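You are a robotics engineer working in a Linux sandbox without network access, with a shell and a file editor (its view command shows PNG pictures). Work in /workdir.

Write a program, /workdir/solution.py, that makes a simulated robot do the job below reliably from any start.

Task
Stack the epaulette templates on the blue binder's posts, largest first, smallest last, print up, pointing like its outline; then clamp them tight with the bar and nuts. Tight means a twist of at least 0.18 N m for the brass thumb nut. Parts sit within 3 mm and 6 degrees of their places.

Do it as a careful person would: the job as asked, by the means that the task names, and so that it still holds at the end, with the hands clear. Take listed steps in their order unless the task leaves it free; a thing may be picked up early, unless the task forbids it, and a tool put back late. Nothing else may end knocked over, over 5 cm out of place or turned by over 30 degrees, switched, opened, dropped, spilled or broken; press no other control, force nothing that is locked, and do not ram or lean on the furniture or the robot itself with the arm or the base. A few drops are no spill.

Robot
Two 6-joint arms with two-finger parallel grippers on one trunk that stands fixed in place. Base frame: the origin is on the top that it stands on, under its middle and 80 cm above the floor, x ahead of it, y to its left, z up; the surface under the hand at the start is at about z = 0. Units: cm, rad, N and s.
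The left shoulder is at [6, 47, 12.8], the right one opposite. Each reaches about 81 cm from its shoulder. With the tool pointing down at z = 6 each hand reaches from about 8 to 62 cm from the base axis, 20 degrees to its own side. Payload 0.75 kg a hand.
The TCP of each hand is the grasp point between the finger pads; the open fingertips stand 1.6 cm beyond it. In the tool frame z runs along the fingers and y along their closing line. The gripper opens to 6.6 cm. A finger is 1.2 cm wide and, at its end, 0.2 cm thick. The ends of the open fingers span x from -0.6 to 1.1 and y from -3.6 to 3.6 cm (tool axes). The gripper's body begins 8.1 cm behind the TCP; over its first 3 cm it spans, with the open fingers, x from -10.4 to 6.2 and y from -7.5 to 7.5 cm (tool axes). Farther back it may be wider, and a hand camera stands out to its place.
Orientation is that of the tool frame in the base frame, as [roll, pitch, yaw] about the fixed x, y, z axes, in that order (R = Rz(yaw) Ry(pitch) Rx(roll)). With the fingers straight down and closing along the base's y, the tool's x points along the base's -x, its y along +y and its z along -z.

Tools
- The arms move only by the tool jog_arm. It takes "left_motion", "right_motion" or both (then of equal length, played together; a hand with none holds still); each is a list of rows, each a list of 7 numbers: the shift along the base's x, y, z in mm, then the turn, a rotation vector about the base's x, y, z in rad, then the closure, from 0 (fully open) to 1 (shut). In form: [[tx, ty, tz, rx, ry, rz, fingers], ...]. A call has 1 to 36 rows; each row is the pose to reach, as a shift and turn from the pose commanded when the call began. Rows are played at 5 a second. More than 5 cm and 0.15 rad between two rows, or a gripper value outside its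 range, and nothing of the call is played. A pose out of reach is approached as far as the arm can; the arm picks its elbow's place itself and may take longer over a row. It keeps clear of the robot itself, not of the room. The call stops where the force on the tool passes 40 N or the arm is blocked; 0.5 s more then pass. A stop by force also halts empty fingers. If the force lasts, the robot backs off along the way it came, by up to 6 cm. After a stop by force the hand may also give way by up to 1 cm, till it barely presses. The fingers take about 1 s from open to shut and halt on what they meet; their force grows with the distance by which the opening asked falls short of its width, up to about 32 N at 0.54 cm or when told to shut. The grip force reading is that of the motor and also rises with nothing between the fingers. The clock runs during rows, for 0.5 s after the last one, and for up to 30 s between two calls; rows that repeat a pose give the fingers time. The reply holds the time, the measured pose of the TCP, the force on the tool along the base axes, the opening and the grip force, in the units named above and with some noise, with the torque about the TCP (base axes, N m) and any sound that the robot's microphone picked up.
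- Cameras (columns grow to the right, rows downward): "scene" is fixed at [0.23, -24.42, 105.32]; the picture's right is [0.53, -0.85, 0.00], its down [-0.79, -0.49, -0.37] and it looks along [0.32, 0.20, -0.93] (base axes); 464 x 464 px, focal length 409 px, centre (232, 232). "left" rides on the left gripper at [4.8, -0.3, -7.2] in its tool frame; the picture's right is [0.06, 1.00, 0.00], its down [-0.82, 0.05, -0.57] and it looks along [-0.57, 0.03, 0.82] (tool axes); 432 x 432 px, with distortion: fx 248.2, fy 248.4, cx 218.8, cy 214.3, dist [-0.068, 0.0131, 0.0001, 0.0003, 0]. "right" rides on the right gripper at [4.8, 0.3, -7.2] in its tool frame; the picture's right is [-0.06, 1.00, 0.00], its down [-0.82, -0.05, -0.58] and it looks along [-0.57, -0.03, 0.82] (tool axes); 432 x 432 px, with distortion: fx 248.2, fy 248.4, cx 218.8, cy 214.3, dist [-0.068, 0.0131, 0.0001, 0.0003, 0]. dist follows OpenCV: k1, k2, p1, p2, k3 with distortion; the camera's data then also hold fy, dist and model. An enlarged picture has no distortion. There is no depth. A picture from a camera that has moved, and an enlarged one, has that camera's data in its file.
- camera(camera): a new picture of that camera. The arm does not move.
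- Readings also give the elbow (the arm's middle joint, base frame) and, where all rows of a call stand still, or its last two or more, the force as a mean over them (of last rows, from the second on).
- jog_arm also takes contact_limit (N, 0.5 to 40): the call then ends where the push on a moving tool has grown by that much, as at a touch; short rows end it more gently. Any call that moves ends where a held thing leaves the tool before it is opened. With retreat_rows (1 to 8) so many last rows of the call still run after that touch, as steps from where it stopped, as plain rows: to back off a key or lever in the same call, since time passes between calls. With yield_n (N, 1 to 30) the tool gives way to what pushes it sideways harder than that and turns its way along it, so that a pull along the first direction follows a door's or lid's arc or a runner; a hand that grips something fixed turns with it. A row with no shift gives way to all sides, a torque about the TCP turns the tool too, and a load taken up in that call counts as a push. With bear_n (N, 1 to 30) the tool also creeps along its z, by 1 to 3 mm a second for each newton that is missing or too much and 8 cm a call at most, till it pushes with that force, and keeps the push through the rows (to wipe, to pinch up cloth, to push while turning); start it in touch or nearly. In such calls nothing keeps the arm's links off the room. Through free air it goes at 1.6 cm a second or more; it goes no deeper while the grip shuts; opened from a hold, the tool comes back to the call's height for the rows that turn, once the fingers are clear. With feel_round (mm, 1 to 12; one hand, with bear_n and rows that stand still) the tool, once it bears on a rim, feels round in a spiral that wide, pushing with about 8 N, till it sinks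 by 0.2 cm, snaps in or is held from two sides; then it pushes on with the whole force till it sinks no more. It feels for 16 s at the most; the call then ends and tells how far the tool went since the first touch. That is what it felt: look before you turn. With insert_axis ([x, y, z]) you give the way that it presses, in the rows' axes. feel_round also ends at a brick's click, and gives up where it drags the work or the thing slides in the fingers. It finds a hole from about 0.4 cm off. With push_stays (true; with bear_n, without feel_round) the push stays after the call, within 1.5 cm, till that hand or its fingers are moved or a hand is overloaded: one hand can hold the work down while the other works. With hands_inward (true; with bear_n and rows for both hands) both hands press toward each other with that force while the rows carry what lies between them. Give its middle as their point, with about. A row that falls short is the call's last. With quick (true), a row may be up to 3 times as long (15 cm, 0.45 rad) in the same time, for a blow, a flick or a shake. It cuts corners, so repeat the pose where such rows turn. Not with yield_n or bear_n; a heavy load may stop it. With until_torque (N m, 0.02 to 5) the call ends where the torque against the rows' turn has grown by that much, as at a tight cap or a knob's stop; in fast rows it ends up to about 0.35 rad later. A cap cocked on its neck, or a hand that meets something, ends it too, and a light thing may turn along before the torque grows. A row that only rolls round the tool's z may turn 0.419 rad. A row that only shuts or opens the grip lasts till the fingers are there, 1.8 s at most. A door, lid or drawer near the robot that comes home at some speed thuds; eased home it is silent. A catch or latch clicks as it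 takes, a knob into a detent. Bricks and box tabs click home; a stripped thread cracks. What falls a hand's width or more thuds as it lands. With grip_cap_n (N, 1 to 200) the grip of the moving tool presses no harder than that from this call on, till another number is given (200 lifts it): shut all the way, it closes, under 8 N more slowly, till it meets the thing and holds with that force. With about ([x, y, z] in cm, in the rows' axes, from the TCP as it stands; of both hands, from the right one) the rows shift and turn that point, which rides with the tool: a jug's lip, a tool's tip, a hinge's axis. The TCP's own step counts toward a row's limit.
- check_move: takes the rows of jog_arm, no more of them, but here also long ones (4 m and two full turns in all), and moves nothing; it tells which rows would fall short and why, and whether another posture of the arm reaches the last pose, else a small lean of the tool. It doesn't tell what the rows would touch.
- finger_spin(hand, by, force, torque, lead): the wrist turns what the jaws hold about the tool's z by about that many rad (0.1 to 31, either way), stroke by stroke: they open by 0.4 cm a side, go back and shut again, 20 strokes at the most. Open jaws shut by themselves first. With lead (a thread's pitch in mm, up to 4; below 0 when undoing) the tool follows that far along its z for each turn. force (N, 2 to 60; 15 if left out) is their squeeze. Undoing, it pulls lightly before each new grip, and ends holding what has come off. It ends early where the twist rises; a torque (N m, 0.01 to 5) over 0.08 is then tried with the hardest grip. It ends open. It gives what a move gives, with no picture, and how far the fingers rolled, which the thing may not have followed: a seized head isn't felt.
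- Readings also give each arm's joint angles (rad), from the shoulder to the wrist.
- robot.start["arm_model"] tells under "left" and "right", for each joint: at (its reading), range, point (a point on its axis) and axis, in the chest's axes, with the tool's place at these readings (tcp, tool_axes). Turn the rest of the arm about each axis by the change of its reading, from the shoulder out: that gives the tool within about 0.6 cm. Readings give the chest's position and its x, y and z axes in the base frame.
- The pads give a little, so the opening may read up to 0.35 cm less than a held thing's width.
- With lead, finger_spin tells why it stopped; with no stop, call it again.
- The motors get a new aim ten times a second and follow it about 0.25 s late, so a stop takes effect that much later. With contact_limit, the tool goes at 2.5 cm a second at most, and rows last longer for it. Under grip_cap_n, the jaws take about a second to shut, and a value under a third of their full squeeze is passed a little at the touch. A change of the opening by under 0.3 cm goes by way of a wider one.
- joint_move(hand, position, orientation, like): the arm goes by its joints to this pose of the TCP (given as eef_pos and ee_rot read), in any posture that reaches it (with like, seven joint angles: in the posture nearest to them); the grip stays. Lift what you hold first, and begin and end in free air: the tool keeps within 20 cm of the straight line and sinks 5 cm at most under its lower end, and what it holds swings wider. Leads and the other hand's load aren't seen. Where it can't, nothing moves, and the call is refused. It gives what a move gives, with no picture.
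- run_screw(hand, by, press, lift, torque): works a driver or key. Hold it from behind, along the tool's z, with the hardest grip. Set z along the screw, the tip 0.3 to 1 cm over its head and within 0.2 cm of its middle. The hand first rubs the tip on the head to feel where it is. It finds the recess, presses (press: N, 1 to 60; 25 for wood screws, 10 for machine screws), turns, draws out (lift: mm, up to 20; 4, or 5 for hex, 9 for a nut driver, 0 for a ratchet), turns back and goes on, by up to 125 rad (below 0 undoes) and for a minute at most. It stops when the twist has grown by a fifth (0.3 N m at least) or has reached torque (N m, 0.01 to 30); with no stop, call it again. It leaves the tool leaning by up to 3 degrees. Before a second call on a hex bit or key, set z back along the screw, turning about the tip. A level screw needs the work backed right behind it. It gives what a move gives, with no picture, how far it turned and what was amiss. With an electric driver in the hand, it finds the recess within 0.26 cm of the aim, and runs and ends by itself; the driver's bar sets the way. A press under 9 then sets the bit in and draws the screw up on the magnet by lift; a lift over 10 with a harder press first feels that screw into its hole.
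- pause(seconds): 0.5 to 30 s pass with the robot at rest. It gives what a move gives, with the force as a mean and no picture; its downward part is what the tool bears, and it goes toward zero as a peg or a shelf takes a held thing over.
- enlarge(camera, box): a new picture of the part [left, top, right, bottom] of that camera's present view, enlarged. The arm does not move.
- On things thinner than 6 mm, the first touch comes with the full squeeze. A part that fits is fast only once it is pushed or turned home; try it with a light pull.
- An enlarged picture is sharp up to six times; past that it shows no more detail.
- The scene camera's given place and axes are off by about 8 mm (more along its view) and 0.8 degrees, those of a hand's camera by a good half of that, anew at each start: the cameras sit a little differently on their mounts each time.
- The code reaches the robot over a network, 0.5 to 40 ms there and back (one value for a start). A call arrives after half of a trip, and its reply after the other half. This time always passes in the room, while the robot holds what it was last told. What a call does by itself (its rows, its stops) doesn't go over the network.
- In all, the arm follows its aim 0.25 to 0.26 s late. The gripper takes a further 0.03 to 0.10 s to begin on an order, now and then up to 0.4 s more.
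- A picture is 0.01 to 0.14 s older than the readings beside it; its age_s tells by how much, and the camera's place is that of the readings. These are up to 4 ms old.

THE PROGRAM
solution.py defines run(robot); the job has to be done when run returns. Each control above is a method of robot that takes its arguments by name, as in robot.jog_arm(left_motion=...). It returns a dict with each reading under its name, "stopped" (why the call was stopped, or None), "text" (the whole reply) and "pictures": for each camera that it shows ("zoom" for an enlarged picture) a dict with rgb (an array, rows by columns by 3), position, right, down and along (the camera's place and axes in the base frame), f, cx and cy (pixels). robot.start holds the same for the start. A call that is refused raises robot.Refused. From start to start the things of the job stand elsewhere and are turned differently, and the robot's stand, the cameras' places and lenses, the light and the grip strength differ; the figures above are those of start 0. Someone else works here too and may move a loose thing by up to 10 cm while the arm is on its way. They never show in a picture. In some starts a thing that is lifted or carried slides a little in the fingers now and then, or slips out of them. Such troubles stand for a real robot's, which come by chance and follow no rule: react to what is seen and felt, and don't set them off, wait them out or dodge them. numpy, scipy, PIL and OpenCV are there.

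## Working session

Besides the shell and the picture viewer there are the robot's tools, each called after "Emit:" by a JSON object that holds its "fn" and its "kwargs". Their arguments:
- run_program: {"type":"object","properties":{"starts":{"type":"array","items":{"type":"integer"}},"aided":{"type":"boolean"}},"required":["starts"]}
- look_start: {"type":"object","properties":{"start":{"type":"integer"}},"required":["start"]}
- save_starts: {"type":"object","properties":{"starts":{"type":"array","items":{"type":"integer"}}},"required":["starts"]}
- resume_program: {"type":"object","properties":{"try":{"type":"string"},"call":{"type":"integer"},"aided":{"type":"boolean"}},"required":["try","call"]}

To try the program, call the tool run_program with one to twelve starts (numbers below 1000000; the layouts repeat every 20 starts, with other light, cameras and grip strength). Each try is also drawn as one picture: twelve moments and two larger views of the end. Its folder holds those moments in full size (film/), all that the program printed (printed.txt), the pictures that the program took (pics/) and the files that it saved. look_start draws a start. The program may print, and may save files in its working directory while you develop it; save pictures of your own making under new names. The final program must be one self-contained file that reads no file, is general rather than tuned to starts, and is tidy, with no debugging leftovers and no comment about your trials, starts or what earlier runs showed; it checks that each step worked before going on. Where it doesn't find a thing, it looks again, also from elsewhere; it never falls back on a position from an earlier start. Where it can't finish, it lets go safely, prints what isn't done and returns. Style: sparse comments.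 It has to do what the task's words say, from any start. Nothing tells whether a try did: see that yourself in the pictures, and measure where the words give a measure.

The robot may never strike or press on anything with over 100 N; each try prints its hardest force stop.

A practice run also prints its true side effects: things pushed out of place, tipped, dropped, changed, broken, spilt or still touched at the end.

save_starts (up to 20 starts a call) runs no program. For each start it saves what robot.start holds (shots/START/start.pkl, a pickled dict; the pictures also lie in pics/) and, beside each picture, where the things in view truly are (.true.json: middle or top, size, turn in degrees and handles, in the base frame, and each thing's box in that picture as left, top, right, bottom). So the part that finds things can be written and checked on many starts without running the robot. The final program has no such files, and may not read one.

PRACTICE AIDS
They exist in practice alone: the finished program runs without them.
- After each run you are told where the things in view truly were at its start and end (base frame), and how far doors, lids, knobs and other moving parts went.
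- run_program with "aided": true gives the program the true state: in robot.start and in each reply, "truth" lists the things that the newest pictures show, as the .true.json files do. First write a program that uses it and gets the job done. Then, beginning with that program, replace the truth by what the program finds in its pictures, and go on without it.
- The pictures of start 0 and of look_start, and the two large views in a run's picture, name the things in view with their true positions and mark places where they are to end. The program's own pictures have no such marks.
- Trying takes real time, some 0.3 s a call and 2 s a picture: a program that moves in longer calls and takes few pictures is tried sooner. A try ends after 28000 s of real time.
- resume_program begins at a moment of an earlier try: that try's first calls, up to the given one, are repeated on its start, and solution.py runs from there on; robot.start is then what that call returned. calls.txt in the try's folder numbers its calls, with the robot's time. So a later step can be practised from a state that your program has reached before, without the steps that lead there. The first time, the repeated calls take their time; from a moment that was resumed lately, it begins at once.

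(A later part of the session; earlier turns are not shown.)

View /workdir/runs/029_start140/film.png

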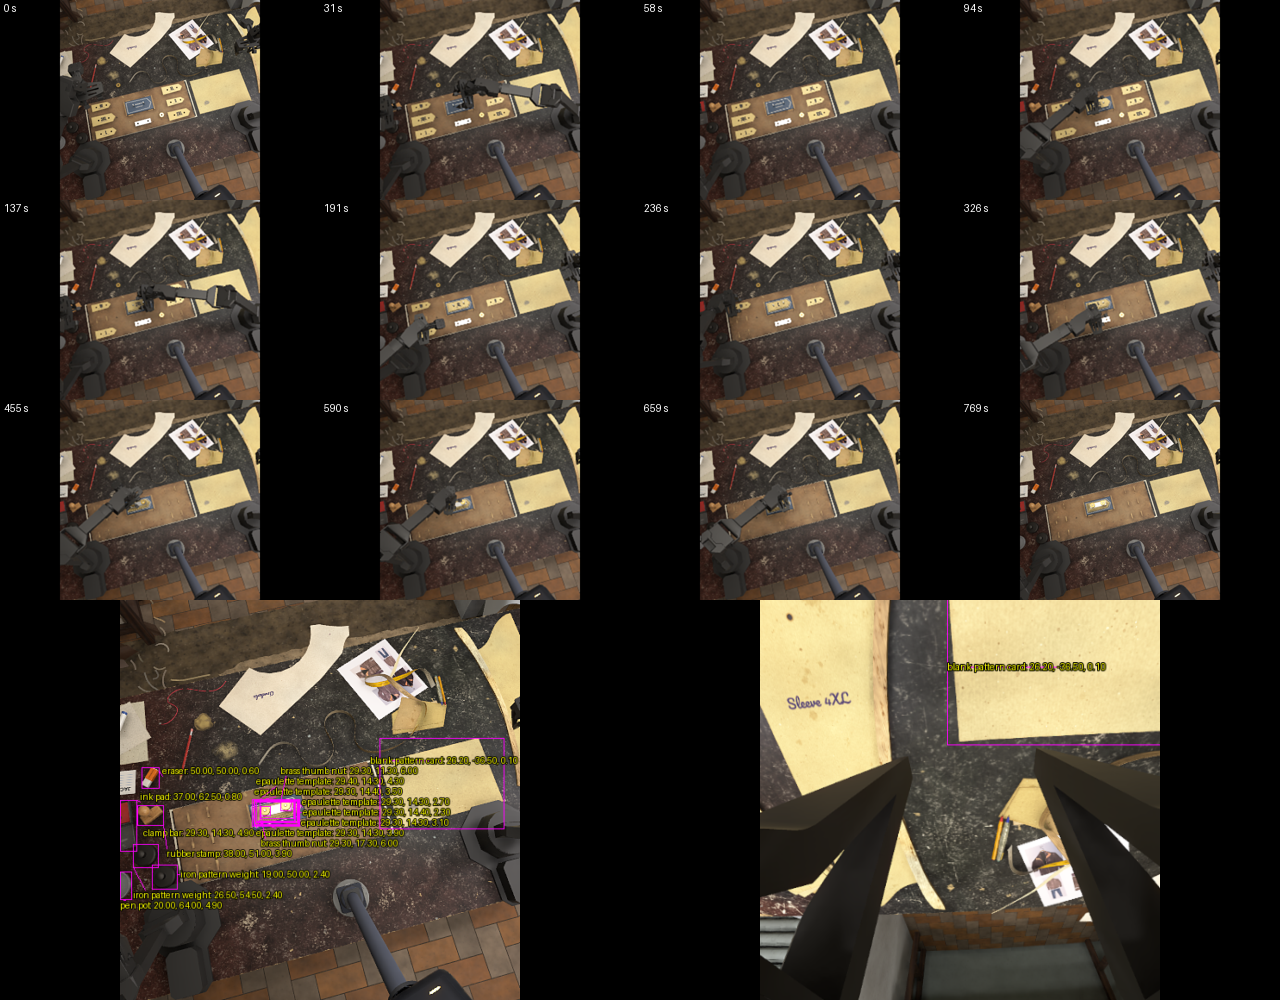

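```bash
cd /workdir && sed -n '/def cap/,/def centre/p' src/h_nuts.py; for s in 100 107 116; do echo == $s; grep -n -A400 -m1 -E "wound|nut top|wind" runs/026_start$s/out.txt | grep -v -E "^\S+ *$" | cut -c1-170 | head -0; tail -75 runs/026_start$s/out.txt | cut -c1-150 | grep -v -E "twists|^\[[0-9]+\] +(settle|step)" | head -60; done
```

```text
    def cap(self, side):
        """Gets a nut onto the post."""
        bench = self.bench
        for _ in range(10):
            try:
                arm, hold, direct = self.pick(side)
                if not direct:
                    self.turn_over(arm, hold)
                    continue
                self.place(arm, hold, side)
            except Lost:
                raise
            except Trouble as trouble:
                print(f"Trying again: {trouble}.")
                arm = bench.busy
                bench.let_go()
                if arm is None or norm((arm.tool.p - bench.post(side))[:2]) > 3:
                    bench.spots = []
                    continue
                arm = bench.overlook(bench.post(side), 4.5)
            seen = self.sight_on_post(arm, bench.post(side) + 0.6 * UP)
            print("  capped", seen and seen[1] - bench.post(side))  #DBG
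            if seen and norm((seen[1] - bench.post(side))[:2]) < 0.5 and seen[1][2] < POST_Z + 0.95:
                bench.capped.append(side)
                return
            if seen:
                bench.note(NUT, Pose(seen[1]), True)
        raise Trouble("a nut is not on its post")

    def turning_pose(self, arm, top, spin):
        """The tool upright on the nut's axis, its tips as low on the nut as keeps them clear of the bar."""
        tips = max(top[2] - 1.1, self.bench.top + 0.55)
        return Pose((*top[:2], tips + TIP_Z), arm.facing(top, spin))

    def wind_back(self, arm, top):
        """Rolls the open hand back for a stroke. A look before and one after tell where the nut is."""
        first = self.sight_on_post(arm, top)
        if arm.roll(-STROKE - arm.spin, rest=3, until_torque=0.15):
            raise Trouble("the open fingers caught on something")
        sightings = [seen for seen in (first, self.sight_on_post(arm, top)) if seen]
        if not sightings:
            raise Trouble("the nut is not seen on its post")
        return merge(sightings)

    def centre(self, arm, top):
== 100
[461]   centre [-0.14  0.05  0.3 ] [0.   0.06 0.08] 0.2
[463]   stroke 2.68 twist 0.05 [ 2.2 -3.7 -1.9] [0.   0.02 0.53] False
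[465]     on post 0.95 1.00 [-0.06  0.05 -0.18]
[467]     on post 0.86 1.00 [-0.03  0.08 -0.15]
[467]   centre [-0.16  0.09  0.2 ] [-0.06  0.05  0.13] 0.3
[469]   stroke 2.68 twist 0.09 [ 1.1 -0.3  0.2] [0.   0.   0.57] False
[471]     on post 0.92 1.00 [-0.03  0.02 -0.2 ]
[473]     on post 0.72 1.00 [ 0.01  0.03 -0.13]
[473]   centre [-0.15  0.11  0.08] [-0.02 -0.02  0.17] 0.1
[475]   stroke 2.69 twist 0.02 [ 1.6 -1.3  0.3] [ 0.01 -0.02  0.66] False
[477]     on post 0.67 1.00 [ 0.04 -0.03 -0.06]
[479]     on post 0.64 1.00 [-0.02 -0.03  0.03]
[479]   centre [-0.15  0.1   0.01] [-0.08  0.04  0.18] 0.3
[481]   stroke 2.68 twist 0.07 [ 0.2 -0.5 -1.1] [-0.09  0.01  0.7 ] False
[483]     on post 0.89 1.00 [ 0.03 -0.03 -0.11]
[485]     on post 0.61 1.00 [-0.02 -0.08  0.12]
[485]   centre [-0.16  0.09 -0.06] [-0.09  0.01  0.16] 0.3
[517]   stroke 2.81 twist 0.13 [ 0.8 -1.6 -0.1] [-0.06  0.03  0.76] False
[519]     on post 0.91 1.00 [-0.02  0.   -0.16]
[521]     on post 0.91 1.00 [-0.05  0.1  -0.39]
[521]   centre [-0.2   0.11 -0.3 ] [-0.07  0.08  0.14] 0.5
[542]   stroke -1.77 twist 0.33 [-0.6 -1.5 -0.4] [ 0.04 -0.02  1.13] False
[544] The first nut bears a twist of 0.25 N m.
[544] == tighten the second nut 692.9
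[548]     on post 0.92 1.00 [-0.11  0.12 -0.05]
[550]     on post 0.91 1.00 [-0.13  0.21 -0.28]
[553]     trim [-0.2 -0.3 -0.4 -0.  -0.1 -0.3] [0.5 0.4 1.8]
[554]   centre [-0.1   0.13  0.4 ] [-0.05 -0.05 -0.04] 0.2
[556]   stroke 2.69 twist 0.03 [-1.   0.   0.7] [-0.03 -0.04  0.42] False
[558]     on post 0.84 1.00 [ 0.03 -0.07  0.07]
[560]     on post 0.84 1.00 [-0.08  0.09 -0.23]
[560]   centre [-0.15  0.11  0.33] [ 0.   -0.07 -0.01] 0.1
[562]   stroke 2.68 twist 0.04 [ 0.4 -0.3 -0.3] [ 0.03 -0.02  0.46] False
[564]     on post 0.94 1.00 [-0.03  0.   -0.11]
[566]     on post 0.81 1.00 [-0.03  0.1  -0.24]
[566]   centre [-0.17  0.12  0.23] [ 0.08 -0.02  0.06] 0.2
[568]   stroke 2.69 twist 0.04 [-1.  -1.2 -0.3] [ 0.02 -0.03  0.52] False
[570]     on post 0.91 1.00 [-0.04  0.02 -0.17]
[572]     on post 0.83 1.00 [-0.01  0.12 -0.28]
[573]     trim [-0.2  0.1 -0.8 -0.   0.  -0.3] [ 1.7 -2.   0.3]
[574]   centre [-0.17  0.13  0.11] [-0.05 -0.01 -0.08] 0.2
[576]   stroke 2.69 twist 0.04 [ 1.5 -1.  -0.1] [ 0.01 -0.06  0.42] False
[578]     on post 0.86 1.00 [-0.06  0.02 -0.2 ]
[580]     on post 0.75 1.00 [-0.04  0.06 -0.22]
[580]   centre [-0.21  0.15 -0.05] [-0.    0.04 -0.05] 0.1
[582]   stroke 2.68 twist 0.06 [-0.3  1.9  0.1] [-0.04  0.02  0.55] False
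[584]     on post 0.69 1.00 [ 0.   -0.02 -0.05]
[586]     on post 0.61 1.00 [ 0.07 -0.47  0.52]
[586]   centre [-0.2   0.06 -0.09] [ 0.03 -0.01 -0.07] 0.2
[618]   stroke 2.81 twist 0.10 [-1.   0.4 -1.1] [0.01 0.09 0.53] False
[620]     on post 0.83 1.00 [-0.02  0.15 -0.26]
[622]     on post 0.80 1.00 [ 0.06  0.   -0.04]
[623]     trim [-0.  -0.4 -0.7  0.1  0.  -0.3] [ 0.9 -2.6  0. ]
[624]   centre [-0.16  0.15 -0.25] [-0.02 -0.05 -0.06] 0.1
[656]   stroke 2.86 twist 0.08 [-1.2  0.6  0.2] [-0.02 -0.01  0.73] False
[658]     on post 0.92 1.00 [-0.05  0.04 -0.16]
[660]     on post 0.94 1.00 [-0.02  0.07 -0.21]
[661]     trim [-0.1  0.1  0.5 -0.  -0.2 -0.1] [ 0.9 -2.   0.2]
[662]   centre [-0.19  0.19 -0.39] [-0.01 -0.04  0.05] 0.2
[676]   stroke -2.01 twist 0.33 [-1.  -1.  -0.5] [ 0.02 -0.03  1.06] False
== 107
[353]   stroke 2.68 twist 0.07 [ 0.7 -0.7  0. ] [ 0.05 -0.05  0.68] False
[355]     on post 0.84 1.00 [-0.12  0.01 -0.21]
[357]     on post 0.84 1.00 [-0.03  0.1  -0.23]
[357]   centre [-0.04  0.07 -0.  ] [ 0.04 -0.06  0.24] 0.2
[359]   stroke 2.69 twist 0.03 [ 1.2 -0.7  0.3] [ 0.05 -0.06  0.77] False
[361]     on post 0.75 1.00 [ 0.    0.02 -0.15]
[363]     on post 0.66 1.00 [ 0.14 -0.48  0.44]
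[364]     trim [-0.2  0.  -1.   0.1 -0.1 -0.2] [ 1.2 -1.3  0. ]
[365]   centre [-0.05  0.03 -0.17] [-0.04  0.02 -0.1 ] 0.2
[397]   stroke 2.83 twist 0.05 [ 0.2 -1.2  0.3] [ 0.05 -0.01  0.6 ] False
[399]     on post 0.89 1.00 [-0.05  0.06 -0.13]
[401]     on post 0.77 1.00 [ 0.03 -0.   -0.04]
[401]   centre [-0.04  0.06 -0.24] [-0.06  0.02 -0.14] 0.2
[433]   stroke 2.81 twist 0.12 [-0.2 -0.1  0.1] [-0.05  0.01  0.66] False
[435]     on post 0.89 1.00 [-0.11  0.06 -0.18]
[437]     on post 0.78 1.00 [-0.06  0.12 -0.26]
[438]     trim [-0.2 -0.4 -1.   0.3  0.  -0.3] [ 1.  -1.9 -0.7]
[439]   centre [-0.1   0.1  -0.37] [-0.   -0.06 -0.1 ] 0.2
[454]   stroke -2.17 twist 0.18 [ 1.1 -0.5 -0.5] [0.04 0.07 0.89] False
[456] The first nut bears a twist of 0.25 N m.
[456] == tighten the second nut 548.8
[461]     on post 0.89 1.00 [ 0.   0.1 -0.2]
[463]     on post 0.89 1.00 [-0.13  0.21 -0.33]
[466]     trim [-1.1  0.6 -1.7  0.2  0.1 -0.4] [-0.3 -0.2  0.9]
[467]     trim [-0.5 -1.3  1.3 -0.3 -0.   0.1] [ 0.6 -1.7 -0.5]
[468]     trim [-1.5  0.9 -1.6  0.6  0.4 -0.4] [-1.1  0.1  1.5]
[469]   centre [-0.07  0.07  0.42] [-0.15  0.09 -0.2 ] 0.6
[471]   stroke 2.68 twist 0.04 [-0.4 -0.2  3.4] [-0.2   0.14  0.28] False
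[473]     on post 0.84 1.00 [0.04 0.06 0.02]
[475]     on post 0.84 1.00 [-0.07  0.24 -0.28]
[475]   centre [-0.1   0.18  0.32] [-0.11 -0.05 -0.17] 0.6
[477]   stroke 2.69 twist 0.04 [ 1.  -1.   0.6] [-0.03 -0.02  0.29] False
[479]     on post 0.86 1.00 [-0.13  0.05 -0.27]
[481]     on post 0.89 1.00 [-0.02  0.13 -0.3 ]
[481]   centre [-0.12  0.2   0.18] [-0.06  0.   -0.06] 0.6
[483]   stroke 2.69 twist 0.03 [-2.   0.   0.4] [-0.17  0.02  0.43] False
[485]     on post 0.88 1.00 [-0.15  0.04 -0.17]
[487]     on post 0.89 1.00 [-0.07  0.18 -0.25]
[487]   centre [-0.16  0.22  0.14] [-0.06 -0.1  -0.07] 0.4
[489]   stroke 2.68 twist 0.05 [ 1.8 -3.8 -0.6] [ 0.08 -0.1   0.43] False
[491]     on post 0.83 1.00 [-0.14  0.07 -0.3 ]
[493]     on post 0.86 1.00 [-0.05  0.11 -0.29]
[493]   centre [-0.21  0.26 -0.05] [-0.01 -0.    0.02] 0.8
[525]   stroke 2.82 twist 0.06 [ 1.  -1.2  0.4] [ 0.02 -0.07  0.66] False
[527]     on post 0.52 1.00 [-0.1   0.02 -0.22]
[529]     on post 0.75 1.00 [ 0.09 -0.22  0.15]
[530]     trim [-0.4  0.9  0.9  0.5  0.2  0.2] [-1.5  1.8  0.2]
[531]     trim [ 0.7 -1.6 -0.4 -0.3 -0.1 -0.1] [ 1.9 -2.8  0. ]
[532]     trim [-0.9  0.6 -1.2 -0.   0.2 -0.2] [ 1.1 -1.8 -0.3]
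[533]   centre [-0.12  0.04  0.1 ] [-0.06 -0.01 -0.15] 0.3
[535]   stroke 2.69 twist 0.06 [ 1.2 -2.1 -0.1] [0.05 0.08 0.31] False
[537]     on post 0.80 1.00 [-0.12  0.16 -0.36]
[539]     on post 0.81 1.00 [-0.02  0.26 -0.45]
[539]   centre [-0.13  0.17 -0.14] [ 0.06  0.06 -0.16] 0.2
[571]   stroke 2.81 twist 0.05 [ 1.2 -0.8  0.2] [-0.11  0.07  0.51] False
[573]     on post 0.80 1.00 [-0.13  0.11 -0.3 ]
[575]     on post 0.77 1.00 [-0.09  0.21 -0.4 ]
[575]   centre [-0.2   0.27 -0.38] [-0.04 -0.03 -0.18] 0.3
[588]   stroke -2.09 twist 0.30 [0.3 0.2 0.2] [ 0.05 -0.    0.81] False
[590] The second nut bears a twist of 0.29 N m.
== 116
[357]     trim [-0.4 -1.1 -0.7 -0.3 -0.1  0.3] [ 1.9 -1.8  0.4]
[358]     trim [-0.1 -0.5  1.1 -0.2 -0.1 -0.3] [ 0.8 -1.5 -0.7]
[359]   centre [-0.12  0.13 -0.02] [ 0.06 -0.1   0.14] 0.5
[361]   stroke 2.69 twist 0.08 [ 2.2 -1.7 -0.7] [ 0.09 -0.06  0.68] False
[363]     on post 0.81 1.00 [-0.03 -0.06 -0.13]
[365]     on post 0.77 1.00 [ 0.13 -0.23  0.15]
[365]   centre [-0.06  0.02 -0.04] [-0.06  0.11  0.06] 0.1
[367]   stroke 2.69 twist 0.04 [ 2.7 -1.9 -1.2] [-0.04  0.08  0.61] False
[369]     on post 0.83 1.00 [-0.01  0.09 -0.11]
[371]     on post 0.77 1.00 [ 0.01 -0.03 -0.03]
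[371]   centre [-0.09  0.1  -0.2 ] [-0.01  0.05 -0.07] 0.3
[403]   stroke 2.81 twist 0.11 [-0.3  1.1  0.6] [-0.15  0.13  0.68] False
[405]     on post 0.91 1.00 [-0.09  0.13 -0.25]
[407]     on post 0.84 1.00 [-0.03  0.04 -0.03]
[407]   centre [-0.14  0.21 -0.36] [-0.08  0.01 -0.  ] 0.2
[422]   stroke -1.83 twist 0.30 [ 0.9 -0.9  0.1] [ 0.   -0.07  0.99] False
[424] The first nut bears a twist of 0.30 N m.
[424] == tighten the second nut 531.7
[429]     on post 0.91 1.00 [-0.23  0.07  0.25]
[431]     on post 0.95 1.00 [-0.14  0.25 -0.18]
[434]     trim [-1.1  0.3 -1.4 -0.2 -0.  -0. ] [ 0.9 -0.4  0.6]
[435]     trim [-1.4  1.  -3.4  0.3  0.4 -0.3] [-1.6  1.9 -1.4]
[436]     trim [ 0.5 -0.   0.9  0.  -0.1 -0.2] [ 0.3 -1.5 -0.5]
[437]   centre [-0.12  0.15  0.48] [0.07 0.02 0.11] 0.3
[439]   stroke 2.69 twist 0.08 [-0.6  1.3  0.9] [-0.05  0.02  0.56] False
[441]     on post 0.88 1.00 [-0.09  0.05 -0.27]
[443]     on post 0.92 1.00 [-0.02  0.06 -0.19]
[444]     trim [-0.2 -0.7  0.9  0.1 -0.1  0. ] [ 2.2 -2.9 -1. ]
[445]   centre [-0.14  0.18  0.32] [ 0.   -0.08  0.08] 0.2
[447]   stroke 2.69 twist 0.08 [ 1.2 -2.   0.3] [ 0.07 -0.04  0.53] False
[449]     on post 0.91 1.00 [-0.06  0.02 -0.21]
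[451]     on post 0.89 1.00 [-0.01  0.09 -0.19]
[451]   centre [-0.14  0.2   0.21] [-0.01  0.02  0.12] 0.2
[453]   stroke 2.68 twist 0.04 [-1.2  0.7  0.4] [-0.08  0.03  0.58] False
[455]     on post 0.89 1.00 [-0.07  0.04 -0.23]
[457]     on post 0.91 1.00 [-0.01  0.07 -0.21]
[458]     trim [-1.1  0.5 -2.5  0.1  0.2  0.1] [ 1.8 -3.4 -0.2]
[459]     trim [-0.6  1.  -2.2  0.2  0.1 -0. ] [ 0.2 -0.4 -1.1]
[460]     trim [ 1.2 -0.5  0.8 -0.5 -0.5 -0.3] [ 1.3 -2.6 -1.1]
[461]   centre [-0.15  0.23  0.06] [ 0.2  -0.16  0.13] 1.2
[463]   stroke 2.69 twist 0.03 [0.4 0.1 0.2] [ 0.06 -0.07  0.58] False
[465]     on post 0.81 1.00 [-0.06 -0.02 -0.17]
[467]     on post 0.92 1.00 [ 0.02  0.   -0.1 ]
[468]     trim [-0.3 -0.5  1.4 -0.1  0.2 -0.1] [-0.9  2.  -0.2]
[469]     trim [ 0.3 -0.4  0.4 -0.2 -0.  -0. ] [1.1 0.1 1.7]
[470]   centre [-0.14  0.19  0.01] [-0.01  0.    0.02] 0.0
[472]   stroke 2.69 twist 0.03 [ 1.1 -1.4 -0.6] [ 0.03 -0.04  0.52] False
[474]     on post 0.69 1.00 [-0.11  0.   -0.24]
[476]     on post 0.70 1.00 [-0.01  0.04 -0.14]
[476]   centre [-0.14  0.18 -0.07] [ 0.02  0.05 -0.12] 0.1
[508]   stroke 2.81 twist 0.06 [-0.6  0.9  0. ] [-0.02  0.02  0.54] False
[510]     on post 0.88 1.00 [-0.05  0.06 -0.26]
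[512]     on post 0.77 1.00 [ 0.04 -0.07 -0.03]
[512]   centre [-0.13  0.2  -0.23] [-0.01 -0.03 -0.04] 0.2
[544]   stroke 2.82 twist 0.05 [-0.2 -1.  -0.4] [-0.05  0.03  0.7 ] False
[546]     on post 0.97 1.00 [-0.1   0.07 -0.21]
[548]     on post 0.89 1.00 [-0.06  0.1  -0.21]
[548]   centre [-0.19  0.25 -0.38] [ 0.04 -0.11 -0.06] 0.1
[562]   stroke -1.87 twist 0.35 [-1.2 -0.6  0.1] [ 0.02 -0.07  0.95] False
[564] The second nut bears a twist of 0.30 N m.
```

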